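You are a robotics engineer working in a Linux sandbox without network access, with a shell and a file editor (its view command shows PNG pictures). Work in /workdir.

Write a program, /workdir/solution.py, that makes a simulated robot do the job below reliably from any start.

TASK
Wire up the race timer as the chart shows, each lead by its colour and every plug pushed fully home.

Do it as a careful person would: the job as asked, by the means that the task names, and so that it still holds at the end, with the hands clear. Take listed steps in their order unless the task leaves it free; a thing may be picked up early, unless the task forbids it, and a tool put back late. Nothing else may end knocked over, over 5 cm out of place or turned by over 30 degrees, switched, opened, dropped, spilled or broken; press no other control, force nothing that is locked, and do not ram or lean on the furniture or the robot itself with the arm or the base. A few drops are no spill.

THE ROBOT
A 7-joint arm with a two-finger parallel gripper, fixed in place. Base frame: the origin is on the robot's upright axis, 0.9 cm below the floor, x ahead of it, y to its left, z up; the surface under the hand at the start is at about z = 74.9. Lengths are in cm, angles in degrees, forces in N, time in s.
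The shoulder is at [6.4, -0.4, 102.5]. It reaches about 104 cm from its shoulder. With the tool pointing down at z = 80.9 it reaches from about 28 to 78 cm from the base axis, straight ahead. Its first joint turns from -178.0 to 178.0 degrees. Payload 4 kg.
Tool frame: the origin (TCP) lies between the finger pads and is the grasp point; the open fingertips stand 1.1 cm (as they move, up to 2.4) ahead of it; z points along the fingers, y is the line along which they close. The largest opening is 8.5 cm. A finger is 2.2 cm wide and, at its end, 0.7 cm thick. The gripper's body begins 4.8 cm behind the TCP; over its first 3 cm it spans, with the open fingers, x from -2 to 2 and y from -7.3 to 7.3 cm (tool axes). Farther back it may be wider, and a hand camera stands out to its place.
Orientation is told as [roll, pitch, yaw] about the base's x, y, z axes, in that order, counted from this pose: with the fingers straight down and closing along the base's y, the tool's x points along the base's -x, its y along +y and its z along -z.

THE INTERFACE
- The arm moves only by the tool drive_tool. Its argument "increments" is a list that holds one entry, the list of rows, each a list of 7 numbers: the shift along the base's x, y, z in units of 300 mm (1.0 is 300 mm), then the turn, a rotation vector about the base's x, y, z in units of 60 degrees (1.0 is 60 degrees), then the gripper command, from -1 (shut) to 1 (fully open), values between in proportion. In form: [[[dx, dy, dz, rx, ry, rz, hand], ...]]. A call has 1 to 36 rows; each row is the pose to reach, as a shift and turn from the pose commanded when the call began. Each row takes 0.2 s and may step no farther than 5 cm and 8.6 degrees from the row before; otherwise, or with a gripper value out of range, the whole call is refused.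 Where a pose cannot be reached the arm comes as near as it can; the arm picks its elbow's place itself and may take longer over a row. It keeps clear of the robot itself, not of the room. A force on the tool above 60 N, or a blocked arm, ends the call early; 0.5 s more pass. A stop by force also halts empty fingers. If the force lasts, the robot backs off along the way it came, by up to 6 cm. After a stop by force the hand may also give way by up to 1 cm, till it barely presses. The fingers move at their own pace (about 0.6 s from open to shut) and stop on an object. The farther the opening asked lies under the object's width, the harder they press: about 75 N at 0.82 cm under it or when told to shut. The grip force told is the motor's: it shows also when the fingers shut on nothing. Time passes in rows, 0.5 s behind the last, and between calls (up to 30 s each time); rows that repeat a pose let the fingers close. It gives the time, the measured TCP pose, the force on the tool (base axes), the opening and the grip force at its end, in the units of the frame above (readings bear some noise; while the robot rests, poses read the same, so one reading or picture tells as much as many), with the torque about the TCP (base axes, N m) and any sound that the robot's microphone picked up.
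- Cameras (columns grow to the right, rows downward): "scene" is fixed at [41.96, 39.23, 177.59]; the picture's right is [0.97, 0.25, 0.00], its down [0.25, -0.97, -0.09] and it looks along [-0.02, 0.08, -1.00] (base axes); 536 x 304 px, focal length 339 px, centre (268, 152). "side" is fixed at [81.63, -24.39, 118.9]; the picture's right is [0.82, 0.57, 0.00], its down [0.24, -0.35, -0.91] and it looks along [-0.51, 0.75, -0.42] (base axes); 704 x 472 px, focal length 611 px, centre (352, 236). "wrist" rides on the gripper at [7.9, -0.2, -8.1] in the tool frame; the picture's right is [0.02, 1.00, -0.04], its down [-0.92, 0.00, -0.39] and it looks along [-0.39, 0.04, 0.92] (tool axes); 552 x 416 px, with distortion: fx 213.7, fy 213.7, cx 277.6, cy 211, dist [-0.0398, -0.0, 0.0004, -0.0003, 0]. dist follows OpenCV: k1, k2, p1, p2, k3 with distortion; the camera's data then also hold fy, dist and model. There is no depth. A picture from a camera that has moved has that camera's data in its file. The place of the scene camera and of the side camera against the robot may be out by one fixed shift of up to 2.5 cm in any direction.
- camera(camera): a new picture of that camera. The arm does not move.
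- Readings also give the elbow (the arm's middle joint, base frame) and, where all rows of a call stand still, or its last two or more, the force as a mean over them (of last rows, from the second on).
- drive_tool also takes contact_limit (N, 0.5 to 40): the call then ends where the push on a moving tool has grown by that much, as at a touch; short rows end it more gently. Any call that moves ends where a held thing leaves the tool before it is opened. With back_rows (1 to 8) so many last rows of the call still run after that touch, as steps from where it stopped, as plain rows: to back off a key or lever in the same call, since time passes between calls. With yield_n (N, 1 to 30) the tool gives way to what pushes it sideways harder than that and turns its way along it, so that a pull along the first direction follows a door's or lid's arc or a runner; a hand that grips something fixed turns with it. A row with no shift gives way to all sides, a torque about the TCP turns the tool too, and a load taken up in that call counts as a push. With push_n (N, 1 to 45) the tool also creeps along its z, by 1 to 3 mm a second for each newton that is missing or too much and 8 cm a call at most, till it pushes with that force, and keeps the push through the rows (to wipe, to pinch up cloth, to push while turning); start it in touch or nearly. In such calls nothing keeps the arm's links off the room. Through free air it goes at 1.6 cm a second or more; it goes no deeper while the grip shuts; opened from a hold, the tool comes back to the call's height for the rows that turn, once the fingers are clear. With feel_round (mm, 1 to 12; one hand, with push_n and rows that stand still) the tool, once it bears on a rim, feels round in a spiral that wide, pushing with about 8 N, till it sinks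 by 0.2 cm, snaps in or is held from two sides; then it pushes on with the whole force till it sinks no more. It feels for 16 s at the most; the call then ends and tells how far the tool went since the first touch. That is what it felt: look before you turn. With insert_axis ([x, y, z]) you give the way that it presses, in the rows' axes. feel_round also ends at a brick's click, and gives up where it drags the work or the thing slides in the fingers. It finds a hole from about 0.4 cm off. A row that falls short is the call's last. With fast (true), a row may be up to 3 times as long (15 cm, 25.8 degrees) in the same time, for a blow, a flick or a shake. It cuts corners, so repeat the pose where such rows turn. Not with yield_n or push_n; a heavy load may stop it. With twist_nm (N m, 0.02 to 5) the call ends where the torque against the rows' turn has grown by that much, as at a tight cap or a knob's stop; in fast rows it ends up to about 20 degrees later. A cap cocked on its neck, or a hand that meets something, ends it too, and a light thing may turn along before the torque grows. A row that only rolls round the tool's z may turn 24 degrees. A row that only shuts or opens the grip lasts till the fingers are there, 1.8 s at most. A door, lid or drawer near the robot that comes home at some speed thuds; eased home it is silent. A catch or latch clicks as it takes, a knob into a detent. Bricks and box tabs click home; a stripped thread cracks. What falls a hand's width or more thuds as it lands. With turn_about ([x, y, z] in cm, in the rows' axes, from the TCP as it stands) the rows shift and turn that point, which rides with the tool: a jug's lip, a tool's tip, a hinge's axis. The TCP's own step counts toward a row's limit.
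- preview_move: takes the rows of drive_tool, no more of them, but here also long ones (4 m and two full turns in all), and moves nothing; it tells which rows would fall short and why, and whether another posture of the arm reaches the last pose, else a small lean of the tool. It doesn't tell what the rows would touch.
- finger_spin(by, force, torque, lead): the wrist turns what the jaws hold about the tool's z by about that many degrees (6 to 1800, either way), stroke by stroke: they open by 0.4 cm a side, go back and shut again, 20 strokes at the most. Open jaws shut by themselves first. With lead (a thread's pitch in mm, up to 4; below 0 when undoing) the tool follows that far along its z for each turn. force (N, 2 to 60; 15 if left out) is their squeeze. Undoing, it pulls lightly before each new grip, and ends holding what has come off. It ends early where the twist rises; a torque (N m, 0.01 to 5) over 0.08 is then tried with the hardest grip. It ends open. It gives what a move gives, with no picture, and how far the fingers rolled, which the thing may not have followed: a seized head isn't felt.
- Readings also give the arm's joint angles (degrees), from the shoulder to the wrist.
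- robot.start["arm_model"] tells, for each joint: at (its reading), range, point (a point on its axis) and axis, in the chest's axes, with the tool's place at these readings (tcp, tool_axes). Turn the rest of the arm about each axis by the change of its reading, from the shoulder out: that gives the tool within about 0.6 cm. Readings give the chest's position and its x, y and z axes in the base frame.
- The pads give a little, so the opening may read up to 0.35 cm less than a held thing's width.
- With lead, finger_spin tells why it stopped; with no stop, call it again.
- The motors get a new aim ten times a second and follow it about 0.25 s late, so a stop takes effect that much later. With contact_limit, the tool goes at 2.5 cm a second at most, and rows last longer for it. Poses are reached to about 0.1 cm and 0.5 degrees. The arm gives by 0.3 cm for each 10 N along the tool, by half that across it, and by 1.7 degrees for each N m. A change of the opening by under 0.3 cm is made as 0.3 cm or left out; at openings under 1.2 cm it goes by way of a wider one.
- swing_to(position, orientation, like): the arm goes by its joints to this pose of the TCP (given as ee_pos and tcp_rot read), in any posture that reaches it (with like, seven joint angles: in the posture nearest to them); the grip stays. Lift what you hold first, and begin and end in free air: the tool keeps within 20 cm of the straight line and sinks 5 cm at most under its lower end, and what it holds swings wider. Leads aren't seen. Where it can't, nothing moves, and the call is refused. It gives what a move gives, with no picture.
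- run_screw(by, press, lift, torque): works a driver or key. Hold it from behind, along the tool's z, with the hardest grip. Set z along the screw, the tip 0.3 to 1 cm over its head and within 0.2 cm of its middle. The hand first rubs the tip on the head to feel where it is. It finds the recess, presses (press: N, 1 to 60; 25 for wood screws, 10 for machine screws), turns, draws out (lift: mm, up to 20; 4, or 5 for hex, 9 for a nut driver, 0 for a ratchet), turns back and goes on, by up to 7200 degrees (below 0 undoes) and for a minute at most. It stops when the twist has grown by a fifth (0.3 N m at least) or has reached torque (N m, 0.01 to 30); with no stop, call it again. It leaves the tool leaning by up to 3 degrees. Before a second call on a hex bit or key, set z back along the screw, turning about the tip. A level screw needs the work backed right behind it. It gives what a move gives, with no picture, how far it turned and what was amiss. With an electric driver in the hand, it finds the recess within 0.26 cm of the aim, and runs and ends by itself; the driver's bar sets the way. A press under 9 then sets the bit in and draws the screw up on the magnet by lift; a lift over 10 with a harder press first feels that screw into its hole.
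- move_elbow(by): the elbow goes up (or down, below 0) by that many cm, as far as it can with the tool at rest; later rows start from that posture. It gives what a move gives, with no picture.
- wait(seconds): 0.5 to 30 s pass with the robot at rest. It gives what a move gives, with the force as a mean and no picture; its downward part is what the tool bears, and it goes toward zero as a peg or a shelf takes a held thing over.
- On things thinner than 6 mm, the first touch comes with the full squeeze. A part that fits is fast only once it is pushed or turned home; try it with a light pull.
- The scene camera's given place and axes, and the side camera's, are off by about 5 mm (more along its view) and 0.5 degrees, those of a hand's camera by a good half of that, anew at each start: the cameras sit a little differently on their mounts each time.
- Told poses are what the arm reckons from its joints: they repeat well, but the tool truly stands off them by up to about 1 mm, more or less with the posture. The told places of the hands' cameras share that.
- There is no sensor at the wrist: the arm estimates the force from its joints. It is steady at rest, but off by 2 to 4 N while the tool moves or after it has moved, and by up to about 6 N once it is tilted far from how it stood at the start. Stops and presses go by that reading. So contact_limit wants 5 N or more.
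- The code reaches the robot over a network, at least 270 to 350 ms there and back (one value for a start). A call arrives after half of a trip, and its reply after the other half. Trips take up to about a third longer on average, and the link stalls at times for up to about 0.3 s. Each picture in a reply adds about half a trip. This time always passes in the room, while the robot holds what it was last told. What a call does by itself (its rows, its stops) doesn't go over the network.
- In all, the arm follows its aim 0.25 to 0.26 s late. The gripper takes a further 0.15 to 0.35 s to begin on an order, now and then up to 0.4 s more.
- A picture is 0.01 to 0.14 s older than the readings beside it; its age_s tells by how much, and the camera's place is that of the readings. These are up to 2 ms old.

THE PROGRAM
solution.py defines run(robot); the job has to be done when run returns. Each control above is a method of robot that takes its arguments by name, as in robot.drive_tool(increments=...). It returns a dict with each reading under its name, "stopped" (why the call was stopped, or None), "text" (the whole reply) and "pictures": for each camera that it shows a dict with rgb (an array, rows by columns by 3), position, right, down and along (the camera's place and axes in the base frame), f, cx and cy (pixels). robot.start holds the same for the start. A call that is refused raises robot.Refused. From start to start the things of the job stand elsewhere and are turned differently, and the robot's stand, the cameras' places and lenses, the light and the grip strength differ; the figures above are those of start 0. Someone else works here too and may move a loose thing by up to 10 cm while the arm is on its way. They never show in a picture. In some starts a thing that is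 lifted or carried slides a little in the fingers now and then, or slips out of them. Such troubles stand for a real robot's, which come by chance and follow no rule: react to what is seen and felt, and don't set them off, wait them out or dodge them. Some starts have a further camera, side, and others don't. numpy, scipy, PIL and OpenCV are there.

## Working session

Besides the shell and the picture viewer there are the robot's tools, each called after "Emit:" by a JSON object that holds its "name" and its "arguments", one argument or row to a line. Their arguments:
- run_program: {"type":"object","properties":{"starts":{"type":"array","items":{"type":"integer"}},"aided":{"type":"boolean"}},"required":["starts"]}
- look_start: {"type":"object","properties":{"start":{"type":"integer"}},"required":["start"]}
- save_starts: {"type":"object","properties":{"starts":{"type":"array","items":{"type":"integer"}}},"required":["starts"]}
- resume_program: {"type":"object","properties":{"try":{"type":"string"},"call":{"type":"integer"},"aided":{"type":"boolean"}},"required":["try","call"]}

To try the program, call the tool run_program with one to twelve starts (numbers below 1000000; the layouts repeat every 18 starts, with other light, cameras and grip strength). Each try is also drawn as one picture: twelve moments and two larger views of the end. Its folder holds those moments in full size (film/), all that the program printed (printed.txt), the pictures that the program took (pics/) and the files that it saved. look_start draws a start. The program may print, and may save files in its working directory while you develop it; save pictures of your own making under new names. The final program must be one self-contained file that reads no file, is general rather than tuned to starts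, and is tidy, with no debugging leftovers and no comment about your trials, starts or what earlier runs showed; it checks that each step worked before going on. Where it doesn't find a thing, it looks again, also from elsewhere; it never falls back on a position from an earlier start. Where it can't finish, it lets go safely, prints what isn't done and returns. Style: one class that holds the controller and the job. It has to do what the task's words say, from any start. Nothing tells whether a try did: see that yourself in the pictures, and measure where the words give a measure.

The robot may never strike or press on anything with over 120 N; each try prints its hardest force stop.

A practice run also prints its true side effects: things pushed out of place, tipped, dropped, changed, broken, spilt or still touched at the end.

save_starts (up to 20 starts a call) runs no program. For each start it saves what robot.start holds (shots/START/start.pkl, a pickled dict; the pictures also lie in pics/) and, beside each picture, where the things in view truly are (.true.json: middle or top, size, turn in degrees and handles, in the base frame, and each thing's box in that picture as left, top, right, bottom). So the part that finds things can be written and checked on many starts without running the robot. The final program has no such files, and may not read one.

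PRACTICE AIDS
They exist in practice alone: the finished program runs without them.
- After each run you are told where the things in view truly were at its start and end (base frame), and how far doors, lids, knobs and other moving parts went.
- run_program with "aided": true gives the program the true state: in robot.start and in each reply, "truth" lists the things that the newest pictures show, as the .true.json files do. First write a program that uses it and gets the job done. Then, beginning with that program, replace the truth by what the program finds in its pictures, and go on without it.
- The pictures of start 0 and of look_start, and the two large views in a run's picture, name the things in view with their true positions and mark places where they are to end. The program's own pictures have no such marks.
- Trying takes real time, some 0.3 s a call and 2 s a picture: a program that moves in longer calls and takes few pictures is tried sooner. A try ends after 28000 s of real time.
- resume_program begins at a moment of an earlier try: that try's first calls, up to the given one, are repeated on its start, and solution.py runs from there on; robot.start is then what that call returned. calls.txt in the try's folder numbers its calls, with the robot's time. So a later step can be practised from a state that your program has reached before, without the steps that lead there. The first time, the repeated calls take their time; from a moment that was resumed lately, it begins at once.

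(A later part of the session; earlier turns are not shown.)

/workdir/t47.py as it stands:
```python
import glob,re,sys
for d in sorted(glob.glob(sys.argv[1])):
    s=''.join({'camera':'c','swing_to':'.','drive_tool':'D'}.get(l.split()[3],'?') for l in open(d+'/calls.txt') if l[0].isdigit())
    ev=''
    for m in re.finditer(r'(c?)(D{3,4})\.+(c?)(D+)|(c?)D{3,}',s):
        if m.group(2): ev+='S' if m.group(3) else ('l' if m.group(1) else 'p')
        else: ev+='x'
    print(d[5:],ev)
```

```bash
cd /workdir; cat t44.py; for d in runs/042_*; do echo "$d: $(cat $d/printed.txt | wc -c) bytes printed"; done; python3 t47.py 'runs/042*'; ls runs/042_start4014; cmp solution.py old/final4.py && echo same
```

```text
import numpy as np
D={3006:[[15.6,57.8,80.7],[22.8,51.3,80.6],[8.4,64.7,79.6],[26.8,47.6,79.6],[60.4,16.4,79.6],[42.0,33.4,79.6],[53.1,23.2,80.4],[46.0,29.7,80.4]],
3007:[[10.2,53.4,79.6],[18.1,47.1,79.5],[2.4,59.6,78.6],[22.2,43.7,78.6],[57.7,15.1,78.6],[38.0,31.0,78.6],[50.0,21.4,79.3],[42.1,27.7,79.3]],
3008:[[21.9,57.1,79.7],[27.3,48.1,79.7],[16.7,65.6,78.7],[30.0,43.7,78.7],[53.6,5.0,78.7],[40.3,26.9,78.7],[48.4,13.5,79.6],[43.0,22.5,79.5]],
3009:[[12.9,53.7,80.4],[20.9,47.8,80.4],[4.8,59.7,79.4],[25.1,44.7,79.4],[61.9,17.4,79.4],[41.6,32.5,79.4],[53.8,23.4,80.1],[45.9,29.2,80.1]],
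3010:[[15.3,61.2,79.6],[21.9,53.5,79.6],[8.7,68.7,78.7],[25.4,49.5,78.7],[55.3,15.1,78.7],[38.6,34.3,78.7],[48.7,22.7,79.4],[42.1,30.3,79.4]],
3011:[[21.4,44.9,79.8],[26.8,37.0,79.8],[15.8,53.2,78.7],[29.9,32.5,78.7],[55.8,-5.5,78.7],[41.7,15.1,78.7],[50.1,2.7,79.5],[44.8,10.6,79.5]],
3012:[[13.5,57.8,80.5],[21.0,51.9,80.5],[5.6,63.9,79.5],[25.4,48.6,79.5],[61.8,20.5,79.5],[42.0,35.8,79.5],[53.9,26.6,80.3],[46.3,32.4,80.3]],
3013:[[36.1,48.3,78.7],[42.0,39.5,78.7],[30.6,56.6,77.7],[44.9,35.2,77.7],[70.0,-2.4,77.7],[55.7,19.0,77.7],[64.4,5.9,78.5],[58.6,14.7,78.5]],
3014:[[7.3,53.5,80.2],[15.3,47.7,80.2],[-0.9,59.3,79.2],[19.7,44.6,79.2],[56.9,18.0,79.2],[36.3,32.7,79.2],[48.8,23.8,80.0],[40.7,29.6,80.0]],
3015:[[23.9,52.3,78.8],[31.1,45.3,78.7],[16.8,59.3,77.8],[34.9,41.6,77.8],[67.5,9.6,77.8],[49.4,27.4,77.8],[60.4,16.7,78.5],[53.1,23.7,78.5]],
3016:[[40.7,23.4,78.7],[40.2,12.9,78.7],[41.2,33.4,77.8],[40.0,7.8,77.8],[37.9,-37.5,77.8],[39.1,-11.9,77.8],[38.4,-27.5,78.5],[38.9,-17.0,78.5]],
3017:[[16.3,56.4,79.1],[22.2,48.1,79.1],[10.6,64.7,78.1],[25.1,43.8,78.1],[51.2,6.4,78.1],[36.7,27.3,78.1],[45.5,14.6,78.8],[39.7,23.0,78.8]]}
np.set_printoptions(precision=1,suppress=True,linewidth=200)
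for k,P in D.items():
    P=np.array(P); m=P[:,:2].mean(0); w=P[2,:2]-P[4,:2]; w/=np.linalg.norm(w)
    print(k,'along',(P[:,:2]-m)@w,'off line %.2f'%np.abs((P[:,:2]-m)@[w[1],-w[0]]).max(),'dz',P[:,2]-P[2:6,2].min())
runs/042_start4014: 0 bytes printed
runs/042_start4015: 0 bytes printed
runs/042_start4016: 0 bytes printed
runs/042_start4017: 0 bytes printed
runs/042_start4018: 0 bytes printed
runs/042_start4019: 0 bytes printed
runs/042_start4020: 0 bytes printed
runs/042_start4021: 0 bytes printed
runs/042_start4022: 0 bytes printed
runs/042_start4023: 0 bytes printed
runs/042_start4024: 0 bytes printed
runs/042_start4025: 0 bytes printed
042_start4014 SSSSSSSS
042_start4015 SSSSSSxSlS
042_start4016 SpSxSSxSSSS
042_start4017 SSSSSSSS
042_start4018 lSSxSSSSlSS
042_start4019 SSSpppSxppSSSS
042_start4020 lSSSpSSSSS
042_start4021 SSSSSSSS
042_start4022 SSSSSSSlS
042_start4023 SSSpSSSlSS
042_start4024 SSSSSSSS
042_start4025 SSSSSSSS
calls.txt
film
film.png
pics
printed.txt
solution.py
same
```

View /workdir/runs/042_start4019/film.png

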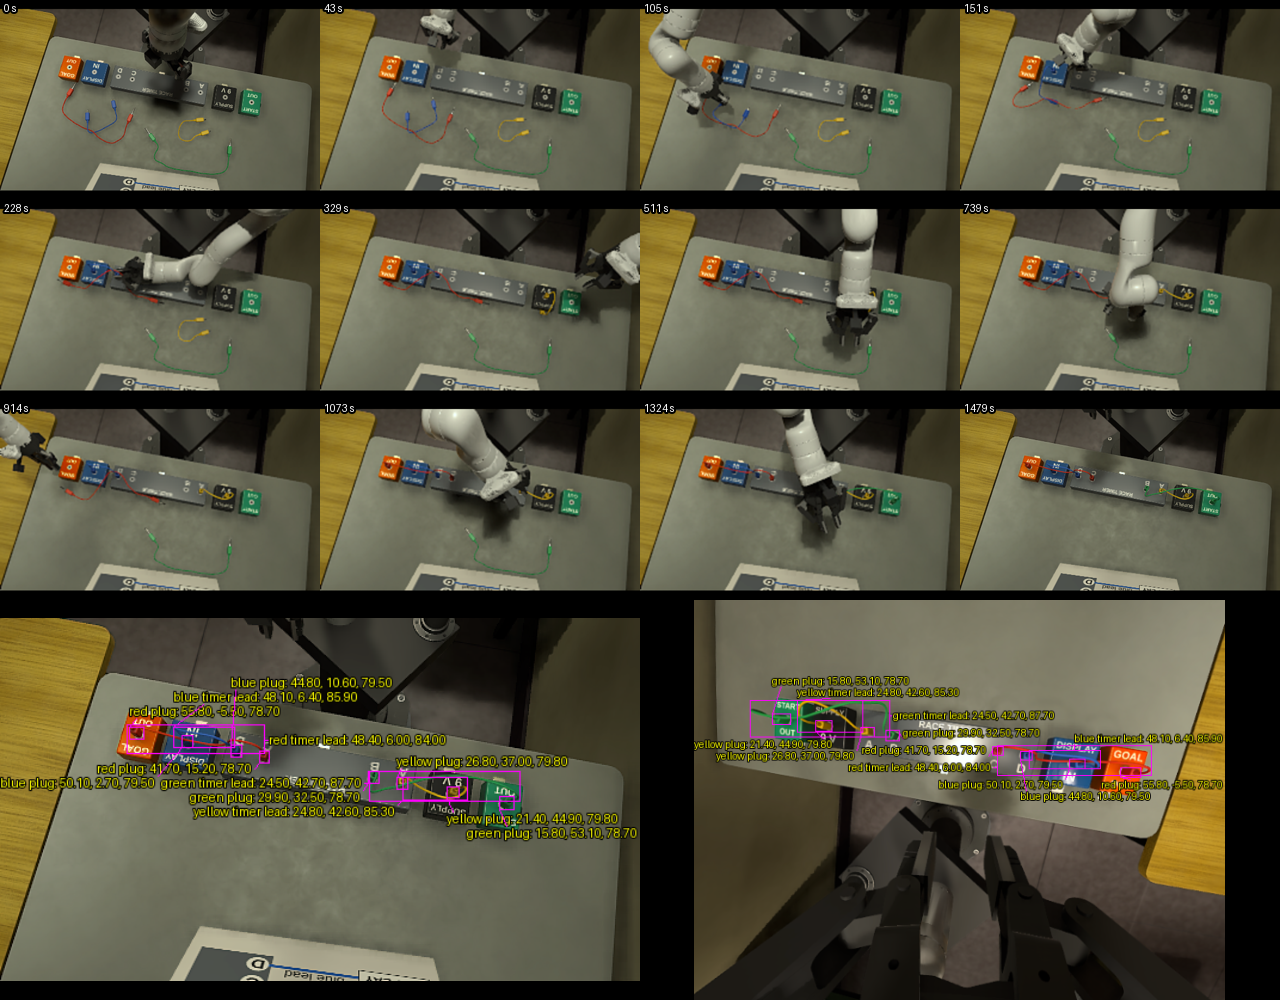

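```bash
cd /workdir; cat > t60.py <<'E'
import numpy as np
D={4014:[[15.7,57.9,80.6],[22.8,51.3,80.6],[8.4,64.7,79.6],[26.8,47.6,79.6],[60.4,16.4,79.6],[42.0,33.5,79.6],[53.1,23.2,80.4],[46.0,29.7,80.4]],
4015:[[10.2,53.4,79.5],[18.1,47.1,79.5],[2.4,59.6,78.6],[22.2,43.7,78.6],[57.7,15.1,78.6],[38.0,31.0,78.6],[49.9,21.4,79.3],[42.1,27.7,79.3]],
4016:[[21.8,57.0,79.7],[27.3,48.1,79.7],[16.6,65.6,78.7],[30.0,43.7,78.7],[53.6,5.0,78.7],[40.3,26.9,78.7],[48.4,13.5,79.5],[43.0,22.5,79.5]],
4017:[[12.9,53.7,80.4],[20.8,47.9,80.4],[4.8,59.7,79.4],[25.1,44.7,79.4],[61.9,17.4,79.4],[41.6,32.5,79.4],[53.8,23.4,80.2],[45.9,29.2,80.1]],
4018:[[15.3,61.2,79.6],[21.9,53.5,79.7],[8.7,68.8,78.7],[25.4,49.5,78.7],[55.3,15.1,78.7],[38.6,34.3,78.7],[48.7,22.7,79.4],[42.1,30.3,79.4]],
4019:[[21.4,44.9,79.8],[26.8,37.0,79.8],[15.8,53.1,78.7],[29.9,32.5,78.7],[55.8,-5.5,78.7],[41.7,15.2,78.7],[50.1,2.7,79.5],[44.8,10.6,79.5]],
4020:[[13.5,57.8,80.5],[21.1,51.9,80.5],[5.6,63.9,79.5],[25.4,48.6,79.5],[61.8,20.5,79.5],[42.0,35.8,79.5],[53.8,26.6,80.3],[46.3,32.4,80.2]],
4021:[[36.1,48.3,78.7],[42.0,39.4,78.7],[30.6,56.6,77.7],[44.9,35.2,77.7],[70.0,-2.5,77.7],[55.7,19.0,77.7],[64.4,5.9,78.5],[58.5,14.7,78.5]],
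4022:[[7.3,53.5,80.2],[15.3,47.7,80.2],[-0.9,59.3,79.2],[19.7,44.6,79.2],[56.9,18.0,79.2],[36.3,32.7,79.2],[48.8,23.8,80.0],[40.7,29.6,80.0]],
4023:[[23.9,52.3,78.7],[31.2,45.3,78.7],[16.8,59.3,77.8],[34.9,41.6,77.8],[67.5,9.6,77.8],[49.4,27.4,77.8],[60.4,16.7,78.5],[53.1,23.7,78.5]],
4024:[[40.7,23.5,78.7],[40.2,12.9,78.7],[41.2,33.4,77.8],[40.0,7.8,77.8],[37.9,-37.5,77.8],[39.1,-11.9,77.8],[38.4,-27.5,78.5],[38.9,-17.0,78.5]],
4025:[[16.3,56.4,79.1],[22.1,48.1,79.1],[10.5,64.7,78.1],[25.1,43.8,78.1],[51.2,6.4,78.1],[36.7,27.3,78.1],[45.5,14.6,78.8],[39.7,23.0,78.8]]}
np.set_printoptions(precision=1,suppress=True,linewidth=200)
for k,P in D.items():
    P=np.array(P); m=P[:,:2].mean(0); w=P[2,:2]-P[4,:2]; w/=np.linalg.norm(w)
    print(k,'along',(P[:,:2]-m)@w,'off line %.2f'%np.abs((P[:,:2]-m)@[w[1],-w[0]]).max(),'dz',P[:,2]-P[2:6,2].min())
E
python3 t60.py; head -c 1500 runs/042_start4019/calls.txt; cat t47.py
```

```text
4014 along [ 25.5  15.8  35.5  10.4 -35.5 -10.4 -25.5 -15.9] off line 0.05 dz [1.  1.  0.  0.  0.  0.  0.8 0.8]
4015 along [ 25.5  15.4  35.5  10.1 -35.5 -10.2 -25.5 -15.4] off line 0.07 dz [0.9 0.9 0.  0.  0.  0.  0.7 0.7]
4016 along [ 25.5  15.   35.5   9.9 -35.5  -9.9 -25.5 -15. ] off line 0.06 dz [1.  1.  0.  0.  0.  0.  0.8 0.8]
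4017 along [ 25.4  15.6  35.5  10.3 -35.5 -10.2 -25.5 -15.7] off line 0.05 dz [1.  1.  0.  0.  0.  0.  0.8 0.7]
4018 along [ 25.5  15.4  35.6  10.  -35.5 -10.1 -25.5 -15.4] off line 0.04 dz [0.9 1.  0.  0.  0.  0.  0.7 0.7]
4019 along [ 25.5  16.   35.5  10.5 -35.5 -10.4 -25.5 -16. ] off line 0.08 dz [1.1 1.1 0.  0.  0.  0.  0.8 0.8]
4020 along [ 25.5  15.9  35.5  10.5 -35.5 -10.5 -25.4 -16. ] off line 0.04 dz [1.  1.  0.  0.  0.  0.  0.8 0.7]
4021 along [ 25.5  14.8  35.5   9.7 -35.5  -9.7 -25.5 -14.9] off line 0.05 dz [1.  1.  0.  0.  0.  0.  0.8 0.8]
4022 along [ 25.5  15.6  35.5  10.2 -35.5 -10.2 -25.5 -15.6] off line 0.04 dz [1.  1.  0.  0.  0.  0.  0.8 0.8]
4023 along [ 25.5  15.4  35.5  10.2 -35.5 -10.1 -25.5 -15.4] off line 0.07 dz [0.9 0.9 0.  0.  0.  0.  0.7 0.7]
4024 along [ 25.6  15.   35.5   9.8 -35.5  -9.9 -25.5 -15. ] off line 0.05 dz [0.9 0.9 0.  0.  0.  0.  0.7 0.7]
4025 along [ 25.5  15.3  35.6  10.1 -35.5 -10.1 -25.5 -15.3] off line 0.05 dz [1.  1.  0.  0.  0.  0.  0.7 0.7]
1 1.4 s drive_tool
2 9.8 s swing_to
3 10.2 s camera
4 13.8 s swing_to
5 17.0 s swing_to
6 17.4 s camera
7 20.7 s swing_to
8 23.6 s swing_to
9 23.9 s camera
10 29.4 s swing_to
11 29.8 s camera
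12 34.0 s swing_to
13 34.3 s camera
14 37.4 s swing_to
15 37.7 s camera
16 43.3 s swing_to
17 43.6 s camera
18 49.0 s swing_to
19 49.4 s camera
20 58.2 s swing_to
21 58.6 s camera
22 62.5 s swing_to
23 66.2 s swing_to
24 66.5 s camera
25 69.9 s swing_to
26 73.1 s swing_to
27 76.2 s swing_to
28 76.6 s camera
29 85.2 s swing_to
30 85.6 s camera
31 91.9 s swing_to
32 94.6 s swing_to
33 95.0 s camera
34 98.5 s drive_tool
35 99.9 s drive_tool
36 101.6 s drive_tool
37 105.1 s swing_to
38 107.8 s swing_to
39 110.0 s swing_to
40 112.0 s swing_to
41 114.0 s swing_to
42 116.2 s swing_to
43 116.5 s camera
44 119.8 s drive_tool
45 120.8 s drive_tool
46 121.9 s drive_tool
47 122.9 s drive_tool
48 124.0 s drive_tool
49 125.1 s drive_tool
50 126.1 s drive_tool
51 127.2 s drive_tool
52 128.2 s drive_tool
53 129.3 s drive_tool
54 130.8 s drive_tool
55 132.0 s drive_tool
56 133.0 s drive_tool
57 134.5 s drive_tool
58 137.2 s drive_tool
59 138.9 s swing_to
60 142.4 s swing_to
61 145.8 s swing_to
62 149.2 s swing_to
63 151.4 s swing_to
64 151.7 s camera
65 155.4 s swing_to
66 158.9 s swing_to
67 161.3 s swing_to
68 161.7 s camera
69 165.2 s swing_to
70 168.6 s swing_to
71 172.0 s swing_to
72 172.3 s camera
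73 178.2 s swing_to
74 178.6 s camera
75 184.2 s swing_to
76 187.5 s swing_to
77 187.9 s camera
78 190import glob,re,sys
for d in sorted(glob.glob(sys.argv[1])):
    s=''.join({'camera':'c','swing_to':'.','drive_tool':'D'}.get(l.split()[3],'?') for l in open(d+'/calls.txt') if l[0].isdigit())
    ev=''
    for m in re.finditer(r'(c?)(D{3,4})\.+(c?)(D+)|(c?)D{3,}',s):
        if m.group(2): ev+='S' if m.group(3) else ('l' if m.group(1) else 'p')
        else: ev+='x'
    print(d[5:],ev)
```

Emit:
{"name": "run_program", "arguments": {
  "starts": [4026,4027,4028,4029,4030,4031,219054,345671,468203,590917,673388,827465]
}}

```text
start 4026: the program ran to its end; ended at 999 s after 433 calls; force stops 0; side effects: none; picture: runs/043_start4026/film.png
truly, at the start (base frame, cm): yellow timer lead middle [33.4, 52.9, 75.3]; yellow plug middle [27.5, 59.8, 75.7], turned -103.0 degrees; yellow plug middle [28.4, 45.1, 75.7], turned -70.0 degrees; green timer lead middle [30.1, 62.2, 75.2]; green plug middle [15.3, 63.2, 75.7], turned -15.0 degrees; green plug middle [41.3, 44.6, 75.7], turned 6.0 degrees; red timer lead middle [61.8, 22.5, 75.2]; red plug middle [62.5, 9.2, 75.7], turned -90.0 degrees; red plug middle [45.6, 25.7, 75.7], turned -43.0 degrees; blue timer lead middle [53.2, 20.5, 75.3]; blue plug middle [54.0, 12.4, 75.7], turned -34.0 degrees; blue plug middle [45.6, 17.8, 75.7], turned -31.0 degrees; wiring chart middle [63.3, 44.6, 88.2], turned -59.0 degrees
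truly, at the end (base frame, cm): yellow timer lead middle [20.1, 42.7, 86.5]; yellow plug middle [17.3, 46.4, 80.5], turned 28.0 degrees; yellow plug middle [22.8, 38.0, 80.6], turned 23.0 degrees; green timer lead middle [21.7, 48.1, 87.4]; green plug middle [11.8, 54.8, 79.5], turned -37.0 degrees; green plug middle [25.7, 33.6, 79.5], turned 68.0 degrees; red timer lead middle [45.2, 7.4, 85.0]; red plug middle [50.7, -4.6, 79.5], turned -57.0 degrees; red plug middle [36.9, 16.6, 79.5], turned -117.0 degrees; blue timer lead middle [42.4, 7.7, 86.7]; blue plug middle [45.2, 3.8, 80.3], turned 179.0 degrees; blue plug middle [39.8, 12.2, 80.3], turned -165.0 degrees

start 4027: the program ran to its end; ended at 1059 s after 443 calls; force stops 0; side effects: none; picture: runs/043_start4027/film.png
truly, at the start (base frame, cm): yellow timer lead middle [59.7, 29.0, 74.5]; yellow plug middle [53.5, 29.7, 74.9], turned -38.0 degrees; yellow plug middle [55.8, 23.6, 74.9], turned -91.0 degrees; green timer lead middle [73.1, 16.0, 74.5]; green plug middle [74.0, 27.6, 74.9], turned -84.0 degrees; green plug middle [59.5, 4.4, 74.9], turned -66.0 degrees; red timer lead middle [56.2, -25.6, 74.4]; red plug middle [45.0, -32.7, 74.9], turned -137.0 degrees; red plug middle [50.3, -8.8, 74.9], turned -112.0 degrees; blue timer lead middle [54.6, -21.9, 74.5]; blue plug middle [50.8, -28.2, 74.9], turned -82.0 degrees; blue plug middle [46.5, -16.4, 74.9], turned -104.0 degrees
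truly, at the end (base frame, cm): yellow timer lead middle [44.7, 25.0, 85.6]; yellow plug middle [45.5, 29.9, 79.7], turned -17.0 degrees; yellow plug middle [43.5, 19.7, 79.7], turned -2.0 degrees; green timer lead middle [45.1, 25.2, 84.4]; green plug middle [47.5, 39.6, 78.7], turned -121.0 degrees; green plug middle [42.4, 14.6, 78.7], turned -121.0 degrees; red timer lead middle [33.4, -16.7, 87.9]; red plug middle [33.4, -30.0, 78.7], turned -91.0 degrees; red plug middle [38.4, -5.0, 78.7], turned -151.0 degrees; blue timer lead middle [37.3, -15.7, 85.5]; blue plug middle [35.4, -20.2, 79.4], turned 179.0 degrees; blue plug middle [37.4, -10.1, 79.4], turned 180.0 degrees

start 4028: the program ran to its end; ended at 1352 s after 592 calls; force stops 0; side effects: none; picture: runs/043_start4028/film.png
truly, at the start (base frame, cm): yellow timer lead middle [54.3, 25.4, 74.5]; yellow plug middle [45.8, 29.0, 75.0], turned -79.0 degrees; yellow plug middle [52.2, 17.0, 75.0], turned -55.0 degrees; green timer lead middle [66.6, 22.0, 74.8]; green plug middle [59.2, 36.3, 75.0], turned -68.0 degrees; green plug middle [57.5, 10.0, 75.0], turned -94.0 degrees; red timer lead middle [58.1, -3.4, 74.5]; red plug middle [49.4, -18.1, 75.0], turned -87.0 degrees; red plug middle [47.7, 10.9, 75.0], turned -87.0 degrees; blue timer lead middle [59.3, -8.9, 74.8]; blue plug middle [53.9, -12.1, 75.0], turned -114.0 degrees; blue plug middle [52.3, -4.0, 75.0], turned -92.0 degrees; wiring chart middle [78.6, 19.5, 88.2], turned -83.0 degrees
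truly, at the end (base frame, cm): yellow timer lead middle [36.4, 33.9, 86.2]; yellow plug middle [36.2, 38.2, 79.9], turned 37.0 degrees; yellow plug middle [36.7, 28.8, 79.9], turned 1.0 degrees; green timer lead middle [39.5, 34.0, 84.7]; green plug middle [35.6, 48.2, 78.9], turned -58.0 degrees; green plug middle [37.0, 23.2, 78.9], turned -102.0 degrees; red timer lead middle [40.1, -10.6, 83.7]; red plug middle [39.5, -22.7, 78.9], turned -77.0 degrees; red plug middle [38.1, 2.3, 78.9], turned -142.0 degrees; blue timer lead middle [39.7, -8.1, 85.9]; blue plug middle [39.0, -12.7, 79.7], turned -171.0 degrees; blue plug middle [38.4, -3.2, 79.7], turned -77.0 degrees

start 4029: the program ran to its end; ended at 955 s after 423 calls; force stops 0; side effects: none; picture: runs/043_start4029/film.png
truly, at the start (base frame, cm): yellow timer lead middle [50.9, 43.2, 74.8]; yellow plug middle [42.1, 39.9, 75.1], turned -51.0 degrees; yellow plug middle [51.1, 38.0, 75.1], turned -58.0 degrees; green timer lead middle [52.8, 50.6, 74.6]; green plug middle [40.4, 54.7, 75.1], turned -28.0 degrees; green plug middle [59.6, 31.8, 75.1], turned -5.0 degrees; red timer lead middle [56.0, 13.4, 74.6]; red plug middle [66.0, -5.5, 75.1], turned 11.0 degrees; red plug middle [45.3, 17.8, 75.1], turned 4.0 degrees; blue timer lead middle [59.5, -6.6, 74.7]; blue plug middle [53.0, -10.5, 75.1], turned -109.0 degrees; blue plug middle [54.2, -0.4, 75.1], turned -95.0 degrees
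truly, at the end (base frame, cm): yellow timer lead middle [32.8, 38.3, 85.8]; yellow plug middle [32.5, 43.5, 79.8], turned 5.0 degrees; yellow plug middle [34.3, 33.5, 79.9], turned 35.0 degrees; green timer lead middle [35.2, 41.6, 84.7]; green plug middle [30.7, 53.4, 78.9], turned -44.0 degrees; green plug middle [35.1, 28.4, 78.9], turned 25.0 degrees; red timer lead middle [42.3, -4.0, 83.3]; red plug middle [43.0, -16.5, 78.9], turned -64.0 degrees; red plug middle [38.6, 8.5, 78.9], turned -130.0 degrees; blue timer lead middle [41.4, -1.4, 85.5]; blue plug middle [41.3, -6.7, 79.6], turned -160.0 degrees; blue plug middle [39.5, 3.3, 79.7], turned 38.0 degrees

start 4030: the program ran to its end; ended at 1235 s after 526 calls; force stops 0; side effects: none; picture: runs/043_start4030/film.png
truly, at the start (base frame, cm): yellow timer lead middle [29.4, 71.7, 73.9]; yellow plug middle [21.5, 66.4, 74.3], turned -28.0 degrees; yellow plug middle [35.9, 66.2, 74.3], turned 5.0 degrees; green timer lead middle [33.1, 71.1, 74.3]; green plug middle [17.4, 68.6, 74.3], turned -23.0 degrees; green plug middle [42.1, 57.8, 74.7], turned -8.0 degrees; red timer lead middle [66.1, 30.1, 74.1]; red plug middle [67.0, 12.6, 74.3], turned -52.0 degrees; red plug middle [50.2, 38.1, 74.3], turned -80.0 degrees; blue timer lead middle [64.4, 31.0, 74.2]; blue plug middle [60.2, 22.8, 74.3], turned -41.0 degrees; blue plug middle [58.3, 32.0, 74.3], turned -56.0 degrees
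truly, at the end (base frame, cm): yellow timer lead middle [19.9, 53.1, 85.0]; yellow plug middle [16.7, 56.9, 79.0], turned -1.0 degrees; yellow plug middle [23.2, 48.8, 79.0], turned 29.0 degrees; green timer lead middle [21.6, 55.8, 84.4]; green plug middle [10.5, 64.7, 78.0], turned -30.0 degrees; green plug middle [26.5, 44.7, 78.1], turned -66.0 degrees; red timer lead middle [47.2, 20.7, 87.9]; red plug middle [55.0, 9.3, 78.0], turned -47.0 degrees; red plug middle [39.0, 29.3, 78.2], turned -101.0 degrees; blue timer lead middle [47.0, 21.7, 84.6]; blue plug middle [48.7, 17.1, 78.8], turned -105.0 degrees; blue plug middle [42.2, 25.2, 78.8], turned -130.0 degrees

start 4031: the program ran to its end; ended at 1122 s after 479 calls; force stops 0; side effects: none; picture: runs/043_start4031/film.png
truly, at the start (base frame, cm): yellow timer lead middle [15.1, 63.7, 74.1]; yellow plug middle [7.1, 62.7, 74.5], turned -37.0 degrees; yellow plug middle [15.0, 56.5, 74.5], turned -57.0 degrees; green timer lead middle [22.9, 78.4, 74.1]; green plug middle [5.4, 81.2, 74.5], turned -46.0 degrees; green plug middle [25.5, 63.9, 74.5], turned -39.0 degrees; red timer lead middle [48.0, 50.7, 74.0]; red plug middle [59.2, 36.5, 74.5], turned 7.0 degrees; red plug middle [29.8, 53.3, 74.5], turned -42.0 degrees; blue timer lead middle [48.8, 41.1, 74.1]; blue plug middle [47.0, 36.4, 74.5], turned -74.0 degrees; blue plug middle [40.5, 38.3, 74.5], turned -46.0 degrees
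truly, at the end (base frame, cm): yellow timer lead middle [5.2, 55.5, 85.5]; yellow plug middle [1.4, 58.4, 79.4], turned 17.0 degrees; yellow plug middle [9.2, 52.2, 79.4], turned 41.0 degrees; green timer lead middle [5.7, 58.1, 87.7]; green plug middle [-6.5, 64.6, 78.4], turned -3.0 degrees; green plug middle [13.4, 49.0, 78.4], turned 12.0 degrees; red timer lead middle [40.1, 26.6, 86.3]; red plug middle [49.4, 20.7, 78.4], turned -29.0 degrees; red plug middle [29.5, 36.4, 78.4], turned -78.0 degrees; blue timer lead middle [38.8, 30.3, 85.3]; blue plug middle [41.5, 26.9, 79.1], turned -128.0 degrees; blue plug middle [33.7, 33.0, 79.2], turned -116.0 degrees

start 219054: the program ran to its end; ended at 1016 s after 451 calls; force stops 0; side effects: none; picture: runs/043_start219054/film.png
truly, at the start (base frame, cm): yellow timer lead middle [33.4, 52.9, 75.3]; yellow plug middle [27.5, 59.8, 75.7], turned -103.0 degrees; yellow plug middle [28.4, 45.2, 75.7], turned -71.0 degrees; green timer lead middle [30.1, 62.2, 75.2]; green plug middle [15.0, 63.2, 75.7], turned -19.0 degrees; green plug middle [41.3, 44.6, 75.7], turned 6.0 degrees; red timer lead middle [61.8, 22.5, 75.2]; red plug middle [62.5, 9.1, 75.7], turned -90.0 degrees; red plug middle [45.6, 25.7, 75.7], turned -42.0 degrees; blue timer lead middle [53.2, 20.5, 75.3]; blue plug middle [54.0, 12.5, 75.7], turned -35.0 degrees; blue plug middle [45.6, 17.8, 75.7], turned -32.0 degrees
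truly, at the end (base frame, cm): yellow timer lead middle [20.1, 42.8, 86.5]; yellow plug middle [17.3, 46.4, 80.5], turned 27.0 degrees; yellow plug middle [22.8, 38.1, 80.6], turned 22.0 degrees; green timer lead middle [22.0, 46.0, 88.2]; green plug middle [11.8, 54.8, 79.5], turned -37.0 degrees; green plug middle [25.7, 33.6, 79.6], turned -82.0 degrees; red timer lead middle [45.4, 7.3, 84.2]; red plug middle [50.7, -4.6, 79.5], turned -57.0 degrees; red plug middle [36.9, 16.6, 79.5], turned -116.0 degrees; blue timer lead middle [42.7, 7.7, 86.7]; blue plug middle [45.2, 3.8, 80.3], turned 179.0 degrees; blue plug middle [39.8, 12.1, 80.3], turned -167.0 degrees

start 345671: the program ran to its end; ended at 1972 s after 841 calls; force stops 0; side effects: none; picture: runs/043_start345671/film.png
truly, at the start (base frame, cm): yellow timer lead middle [15.1, 63.7, 74.1]; yellow plug middle [7.1, 62.7, 74.5], turned -36.0 degrees; yellow plug middle [15.0, 56.4, 74.5], turned -57.0 degrees; green timer lead middle [22.8, 78.4, 74.1]; green plug middle [5.4, 81.2, 74.5], turned -46.0 degrees; green plug middle [25.4, 63.7, 74.5], turned -38.0 degrees; red timer lead middle [48.1, 50.6, 74.0]; red plug middle [59.4, 36.2, 74.5], turned 9.0 degrees; red plug middle [29.8, 53.3, 74.5], turned -42.0 degrees; blue timer lead middle [49.0, 40.9, 74.1]; blue plug middle [47.3, 36.0, 74.5], turned -73.0 degrees; blue plug middle [40.6, 38.1, 74.5], turned -47.0 degrees
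truly, at the end (base frame, cm): yellow timer lead middle [6.1, 56.6, 85.2]; yellow plug middle [1.5, 58.5, 79.4], turned 13.0 degrees; yellow plug middle [9.2, 52.2, 79.4], turned -67.0 degrees; green timer lead middle [5.3, 58.0, 88.0]; green plug middle [-6.5, 64.5, 78.4], turned -2.0 degrees; green plug middle [13.4, 49.0, 78.4], turned 27.0 degrees; red timer lead middle [40.2, 26.5, 86.3]; red plug middle [49.4, 20.7, 78.4], turned -28.0 degrees; red plug middle [29.5, 36.3, 78.4], turned -78.0 degrees; blue timer lead middle [38.5, 30.3, 85.4]; blue plug middle [41.5, 26.9, 79.2], turned -97.0 degrees; blue plug middle [33.7, 33.0, 79.2], turned -117.0 degrees

start 468203: the program ran to its end; ended at 993 s after 458 calls; force stops 0; side effects: none; picture: runs/043_start468203/film.png
truly, at the start (base frame, cm): yellow timer lead middle [40.6, 43.9, 74.4]; yellow plug middle [36.1, 48.6, 74.8], turned -113.0 degrees; yellow plug middle [33.8, 45.4, 74.8], turned -134.0 degrees; green timer lead middle [49.6, 54.4, 74.3]; green plug middle [35.5, 59.1, 74.8], turned -38.0 degrees; green plug middle [52.4, 36.6, 74.8], turned -7.0 degrees; red timer lead middle [65.4, 16.8, 74.4]; red plug middle [61.3, 0.5, 74.8], turned -72.0 degrees; red plug middle [52.9, 23.5, 74.8], turned -60.0 degrees; blue timer lead middle [61.6, 19.3, 74.4]; blue plug middle [62.6, 13.7, 74.8], turned -54.0 degrees; blue plug middle [52.2, 16.7, 74.8], turned -42.0 degrees
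truly, at the end (base frame, cm): yellow timer lead middle [24.2, 41.4, 86.0]; yellow plug middle [21.4, 44.9, 79.7], turned 23.0 degrees; yellow plug middle [26.8, 37.0, 79.8], turned -54.0 degrees; green timer lead middle [26.1, 43.9, 86.9]; green plug middle [15.8, 53.2, 78.7], turned -56.0 degrees; green plug middle [29.9, 32.5, 78.7], turned 14.0 degrees; red timer lead middle [48.1, 6.6, 87.0]; red plug middle [55.8, -5.5, 78.7], turned -23.0 degrees; red plug middle [41.7, 15.2, 78.7], turned 12.0 degrees; blue timer lead middle [48.3, 6.3, 85.7]; blue plug middle [50.1, 2.7, 79.5], turned -180.0 degrees; blue plug middle [44.8, 10.6, 79.5], turned -139.0 degrees

start 590917: the program ran to its end; ended at 1324 s after 587 calls; force stops 0; side effects: none; picture: runs/043_start590917/film.png
truly, at the start (base frame, cm): yellow timer lead middle [59.7, 29.1, 74.5]; yellow plug middle [53.1, 30.6, 74.9], turned -47.0 degrees; yellow plug middle [55.8, 23.5, 74.9], turned -90.0 degrees; green timer lead middle [73.0, 16.0, 74.5]; green plug middle [74.0, 27.6, 74.9], turned -84.0 degrees; green plug middle [59.2, 4.4, 74.9], turned -66.0 degrees; red timer lead middle [56.2, -25.6, 74.4]; red plug middle [45.0, -32.7, 74.9], turned -137.0 degrees; red plug middle [50.2, -9.0, 74.9], turned -110.0 degrees; blue timer lead middle [54.5, -22.0, 74.5]; blue plug middle [50.7, -28.7, 74.9], turned -79.0 degrees; blue plug middle [46.5, -16.3, 74.9], turned -106.0 degrees
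truly, at the end (base frame, cm): yellow timer lead middle [44.5, 25.0, 85.6]; yellow plug middle [45.5, 29.8, 79.6], turned -16.0 degrees; yellow plug middle [43.5, 19.8, 79.6], turned 9.0 degrees; green timer lead middle [45.1, 25.2, 84.4]; green plug middle [47.5, 39.6, 78.7], turned -119.0 degrees; green plug middle [42.4, 14.6, 78.7], turned -121.0 degrees; red timer lead middle [33.5, -16.7, 88.0]; red plug middle [33.4, -30.0, 78.7], turned -91.0 degrees; red plug middle [38.4, -5.0, 78.7], turned -151.0 degrees; blue timer lead middle [37.1, -15.9, 85.5]; blue plug middle [35.4, -20.2, 79.4], turned 136.0 degrees; blue plug middle [37.4, -10.2, 79.4], turned 171.0 degrees

start 673388: the program ran to its end; ended at 1236 s after 555 calls; force stops 0; side effects: none; picture: runs/043_start673388/film.png
truly, at the start (base frame, cm): yellow timer lead middle [17.0, 62.8, 75.0]; yellow plug middle [9.2, 60.5, 75.4], turned -23.0 degrees; yellow plug middle [22.5, 54.4, 75.4], turned 10.0 degrees; green timer lead middle [26.1, 68.0, 74.9]; green plug middle [10.7, 73.0, 75.4], turned -39.0 degrees; green plug middle [35.9, 49.1, 75.4], turned 4.0 degrees; red timer lead middle [63.3, 43.0, 74.9]; red plug middle [66.5, 30.4, 75.4], turned -71.0 degrees; red plug middle [43.8, 45.2, 75.4], turned -56.0 degrees; blue timer lead middle [56.1, 34.5, 75.0]; blue plug middle [55.1, 28.0, 75.4], turned -61.0 degrees; blue plug middle [48.1, 32.4, 75.4], turned -39.0 degrees
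truly, at the end (base frame, cm): yellow timer lead middle [11.5, 51.3, 86.3]; yellow plug middle [7.3, 53.5, 80.2], turned 26.0 degrees; yellow plug middle [15.3, 47.7, 80.2], turned 55.0 degrees; green timer lead middle [9.3, 51.8, 89.4]; green plug middle [-0.9, 59.3, 79.2], turned -16.0 degrees; green plug middle [19.7, 44.6, 79.2], turned 20.0 degrees; red timer lead middle [44.4, 22.0, 84.0]; red plug middle [56.9, 18.0, 79.2], turned -45.0 degrees; red plug middle [36.3, 32.7, 79.2], turned -85.0 degrees; blue timer lead middle [45.2, 27.6, 86.0]; blue plug middle [48.7, 23.8, 80.0], turned -89.0 degrees; blue plug middle [40.7, 29.6, 80.0], turned 52.0 degrees

start 827465: the program ran to its end; ended at 1550 s after 645 calls; force stops 0; side effects: none; picture: runs/043_start827465/film.png
truly, at the start (base frame, cm): yellow timer lead middle [40.7, 43.7, 74.4]; yellow plug middle [36.0, 48.4, 74.8], turned -113.0 degrees; yellow plug middle [34.0, 44.8, 74.8], turned -133.0 degrees; green timer lead middle [49.3, 53.9, 74.3]; green plug middle [35.3, 59.2, 74.8], turned -41.0 degrees; green plug middle [51.8, 35.6, 74.8], turned -4.0 degrees; red timer lead middle [65.3, 16.8, 74.4]; red plug middle [61.3, 0.5, 74.8], turned -72.0 degrees; red plug middle [52.5, 23.6, 74.8], turned -60.0 degrees; blue timer lead middle [61.6, 19.4, 74.4]; blue plug middle [62.9, 13.4, 74.8], turned -49.0 degrees; blue plug middle [52.5, 16.7, 74.8], turned -38.0 degrees
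truly, at the end (base frame, cm): yellow timer lead middle [25.1, 41.3, 85.9]; yellow plug middle [21.4, 44.9, 79.7], turned -136.0 degrees; yellow plug middle [26.8, 37.0, 79.7], turned -136.0 degrees; green timer lead middle [26.0, 43.9, 87.0]; green plug middle [15.8, 53.2, 78.7], turned -56.0 degrees; green plug middle [29.9, 32.5, 78.7], turned 14.0 degrees; red timer lead middle [46.9, 5.4, 86.8]; red plug middle [55.8, -5.5, 78.7], turned 28.0 degrees; red plug middle [41.7, 15.1, 78.7], turned -159.0 degrees; blue timer lead middle [48.1, 6.0, 85.9]; blue plug middle [50.1, 2.7, 79.6], turned -126.0 degrees; blue plug middle [44.7, 10.6, 79.5], turned -141.0 degrees
```

```bash
cd /workdir; for d in runs/043_*; do echo "$d: $(cat $d/printed.txt | wc -c) bytes printed"; done; python3 t47.py 'runs/043*'; tail -12 runs/041_start3022/dev.txt | cut -c1-250; grep -n -i "rise\|SEATED\|snap\|pop" runs/041_start3022/dev.txt | cut -c1-260 | head -60; ls runs/043_start4030/pics | wc -l; sed -n '/def rise_of/,/^    def /p' src/e_leads.py
```

```text
runs/043_start219054: 0 bytes printed
runs/043_start345671: 0 bytes printed
runs/043_start4026: 0 bytes printed
runs/043_start4027: 0 bytes printed
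runs/043_start4028: 0 bytes printed
runs/043_start4029: 0 bytes printed
runs/043_start4030: 0 bytes printed
runs/043_start4031: 0 bytes printed
runs/043_start468203: 0 bytes printed
runs/043_start590917: 0 bytes printed
runs/043_start673388: 0 bytes printed
runs/043_start827465: 0 bytes printed
043_start219054 SSSpSSSSS
043_start345671 SSlSxpSlSSSSxx
043_start4026 SSxSSSSSS
043_start4027 SSSSSSSS
043_start4028 SSSxSSSSlSxx
043_start4029 SSSSSSSS
043_start4030 SSxlpSSxSSSS
043_start4031 SSSSSSlSS
043_start468203 SSSpSSSSS
043_start590917 SSSlSSSSSx
043_start673388 SSSSSSSSx
043_start827465 SSSxSSSSxpppSxx
  #517 photo 103
  #518 swing t 1168.7 [39.34, 1.21, 79.55] F [1.5, 1.3, -0.7] g 2.81 q [-40, 51, -1, 121, -56, 57, 157] dq 1  
  #519 photo 104
  #520 swing t 1172.0 [49.4, -0.37, 79.09] F [-0.9, 1.4, -1.1] g 2.81 q [-26, 56, 0, 89, -37, 72, 124] dq 0  
  #521 swing t 1174.8 [59.82, -0.3, 81.63] F [-0.9, 1.4, -1.3] g 2.81 q [-11, 61, 0, 56, -18, 86, 90] dq 0  
  #522 photo 105
RISE DISPLAY 0.05 [103, 104, 105]
RISE GOAL -0.00 [103, 104, 105]
  #523 swing t 1182.5 [29.6, 25.68, 128.95] F [0.2, 1.0, -1.9] g 2.81 q [39, 3, -4, 59, -5, 109, -8] dq 4  
  #524 swing t 1184.8 [29.61, 25.69, 118.88] F [-0.9, 0.4, -0.9] g 2.81 q [37, -2, -5, 83, -5, 89, -5] dq 6  
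  #525 photo 106
robot wall 1121 cpu 130
111:  #86 drive t 212.9 [21.25, 48.04, 79.53] F [-3.0, -0.2, 16.8] g 1.41 q [92, 73, -23, 108, -81, -100, 4]   {'heard': 'snap'}
208:  #160 drive t 388.7 [15.53, 56.01, 80.0] F [-0.5, 0.0, 17.6] g 1.41 q [89, 65, -28, 108, 109, 86, -161]   {'heard': 'snap'}
266:  #203 drive t 478.0 [46.55, 17.85, 79.64] F [-2.8, -1.8, 26.9] g 1.44 q [64, 69, -3, 127, -82, -80, -16]   {'heard': 'snap'}
321:  #244 drive t 568.3 [41.18, 26.06, 80.14] F [-1.9, 0.7, 19.7] g 1.41 q [72, 56, 2, 103, 58, 66, -158]   {'heard': 'snap'}
386:  #292 drive t 660.9 [24.85, 43.95, 79.82] F [0.1, 2.2, 16.1] g 1.44 q [85, 70, -25, 124, -72, -98, -3]   {'heard': 'snap'}
453:  #345 drive t 771.0 [9.45, 62.86, 79.48] F [-0.5, -1.4, 23.6] g 1.41 q [88, 75, -28, 111, -38, -98, 18]   {'heard': 'snap'}
519:  #396 drive t 880.5 [53.51, 7.86, 79.71] F [0.1, 1.6, 15.1] g 1.41 q [-24, 72, 4, 129, 68, -90, 18]   {'heard': 'snap'}
577:  #440 drive t 973.2 [36.87, 29.61, 79.67] F [-4.8, -1.5, 17.0] g 1.41 q [87, 64, 1, 120, -96, -71, -5]   {'heard': 'snap'}
609:RISE SUPPLY -0.00 [85, 86, 87]
610:RISE START -0.10 [85, 86, 87]
631:RISE A 0.10 [91, 92, 93]
632:RISE B 0.10 [91, 92, 93]
654:RISE D 0.05 [97, 98, 99]
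655:RISE C 0.05 [97, 98, 99]
671:RISE DISPLAY 0.05 [103, 104, 105]
672:RISE GOAL -0.00 [103, 104, 105]
200
    def rise_of(self, name, views):
        """How far the pictures show a plug's body standing above its socket."""
        colour, seat = self.seated[name], self.seat_of(name)
        rise, turned = np.array(list(product(np.arange(-0.3, 1.3, 0.05), range(0, 90, 10)))).T
        cutouts = [self.cutout(view, colour, seat, 0.1) for view in views]
        misfits = self.mismatch(cutouts, colour, seat + np.outer(rise, UP), self.turn(2, turned) @ TOOL_DOWN, reach=0.7)
        return SEAT_GAP + rise[(misfits ** 2).sum(-1).argmin()]

    def dragging(self, views):
```

View /workdir/runs/043_start4030/film.png

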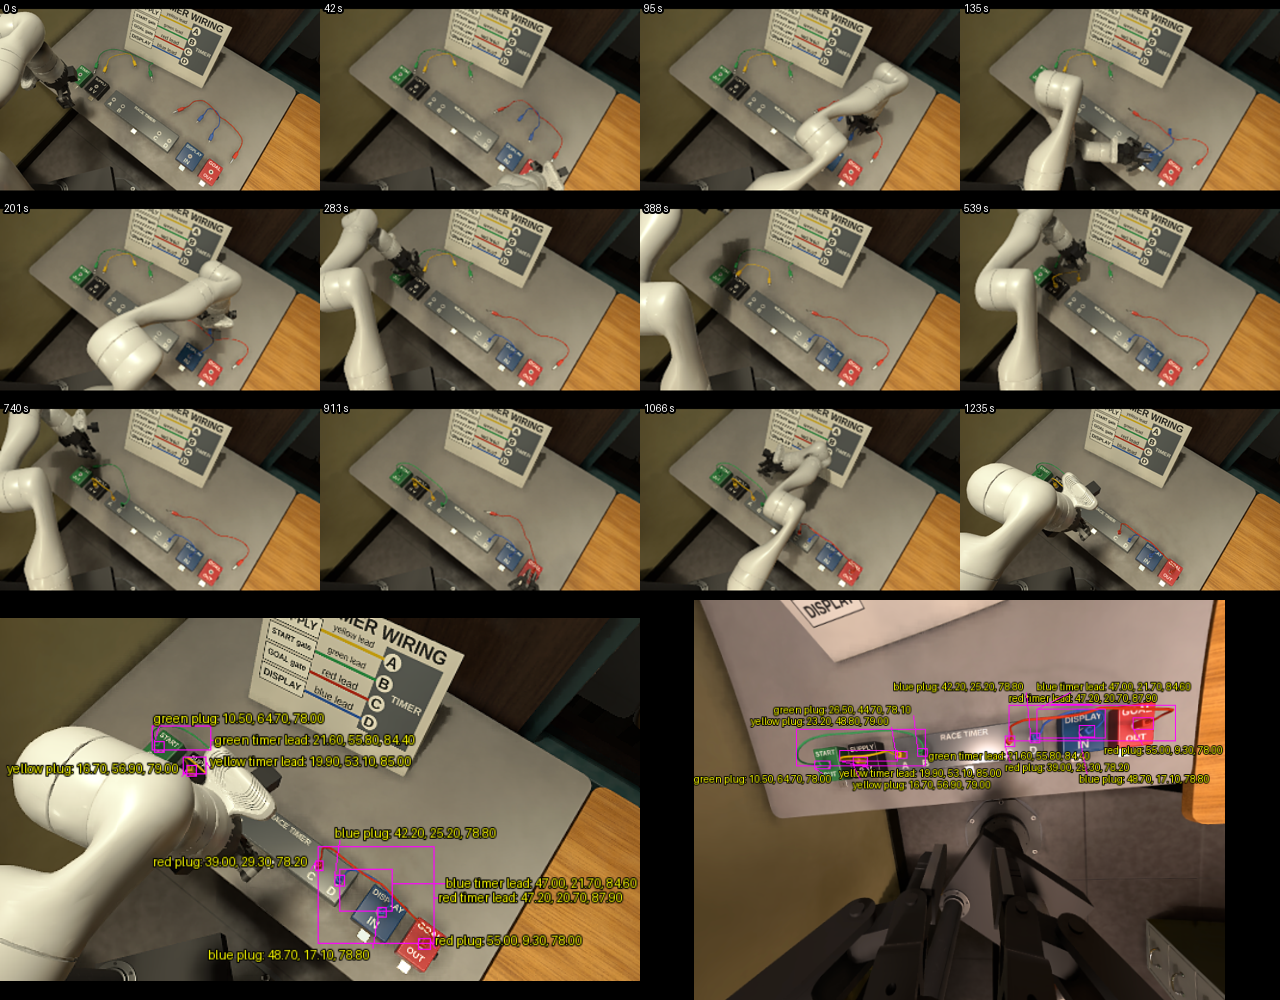

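View /workdir/runs/043_start345671/film.png

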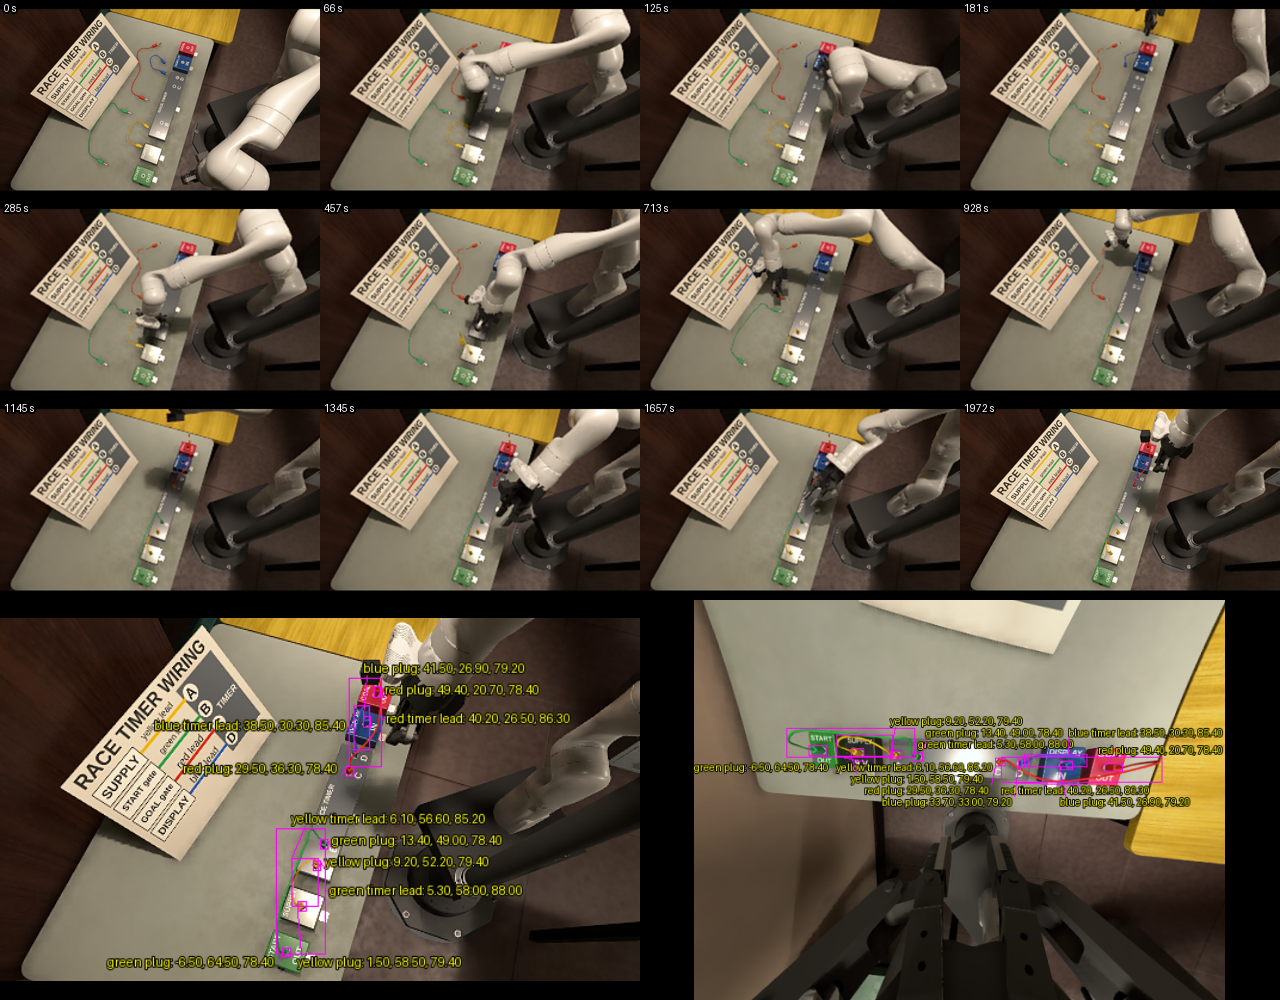

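```bash
cd /workdir; cmp solution.py old/final4.py && echo same; awk '$1>=420 && $1<=475' runs/043_start4030/calls.txt | tr '\n' ';'; echo; cat mk.sh; ls; ls dev* exp* 2>/dev/null
```

```text
same
420 978.6 s swing_to;421 981.1 s swing_to;422 983.8 s swing_to;423 986.5 s swing_to;424 988.8 s swing_to;425 989.2 s camera;426 991.0 s drive_tool;427 992.0 s drive_tool;428 993.1 s drive_tool;429 994.1 s drive_tool;430 995.1 s drive_tool;431 996.2 s drive_tool;432 997.3 s drive_tool;433 998.4 s drive_tool;434 999.4 s drive_tool;435 1000.5 s drive_tool;436 1001.7 s drive_tool;437 1002.8 s drive_tool;438 1003.8 s drive_tool;439 1004.8 s drive_tool;440 1006.3 s drive_tool;441 1008.9 s drive_tool;442 1012.1 s swing_to;443 1014.2 s swing_to;444 1018.4 s swing_to;445 1022.4 s swing_to;446 1026.4 s swing_to;447 1029.6 s swing_to;448 1030.1 s camera;449 1033.3 s swing_to;450 1033.6 s camera;451 1035.9 s swing_to;452 1036.3 s camera;453 1041.0 s swing_to;454 1044.7 s swing_to;455 1048.5 s swing_to;456 1048.9 s camera;457 1053.0 s swing_to;458 1057.0 s swing_to;459 1060.7 s swing_to;460 1064.5 s swing_to;461 1065.9 s swing_to;462 1066.3 s camera;463 1068.5 s swing_to;464 1068.8 s camera;465 1073.0 s swing_to;466 1079.0 s swing_to;467 1085.1 s swing_to;468 1085.4 s camera;469 1088.5 s swing_to;470 1088.8 s camera;471 1095.2 s swing_to;472 1095.5 s camera;473 1099.8 s swing_to;474 1102.9 s swing_to;475 1103.2 s camera;
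cat src/[a-y]_*.py dev.py ${1:-exp.py} > solution.py; cat src/[a-y]_*.py dev.py > core.py; python3 -m py_compile solution.py
__pycache__
b2.sh
b3.sh
base.py
brief.sh
core.py
dev.py
exp.py
geo.py
kin.py
ld.py
mk.sh
mont.py
o.txt
o1.txt
o2.txt
old
pics
runs
seg.sh
sh.sh
shots
solution.py
src
start0
t1.py
t10.py
t11.py
t12.py
t13.py
t14.py
t15.py
t16.py
t17.py
t18.py
t19.py
t2.py
t20.py
t21.py
t22.py
t23.py
t24.py
t25.py
t26.py
t27.py
t28.py
t29.py
t3.py
t30.py
t31.py
t32.py
t33.py
t34.py
t4.py
t40.py
t41.py
t42.py
t43.py
t44.py
t45.py
t46.py
t47.py
t48.py
t49.py
t5.py
t50.py
t51.py
t52.py
t6.py
t60.py
t7.py
t8.py
t9.py
tab.py
v
x1.py
x10.py
x11.py
x12.py
x2.py
x3.py
x4.py
x5.py
x6.py
x7.py
x7b.py
x8.py
x9.py
dev.py
exp.py
```

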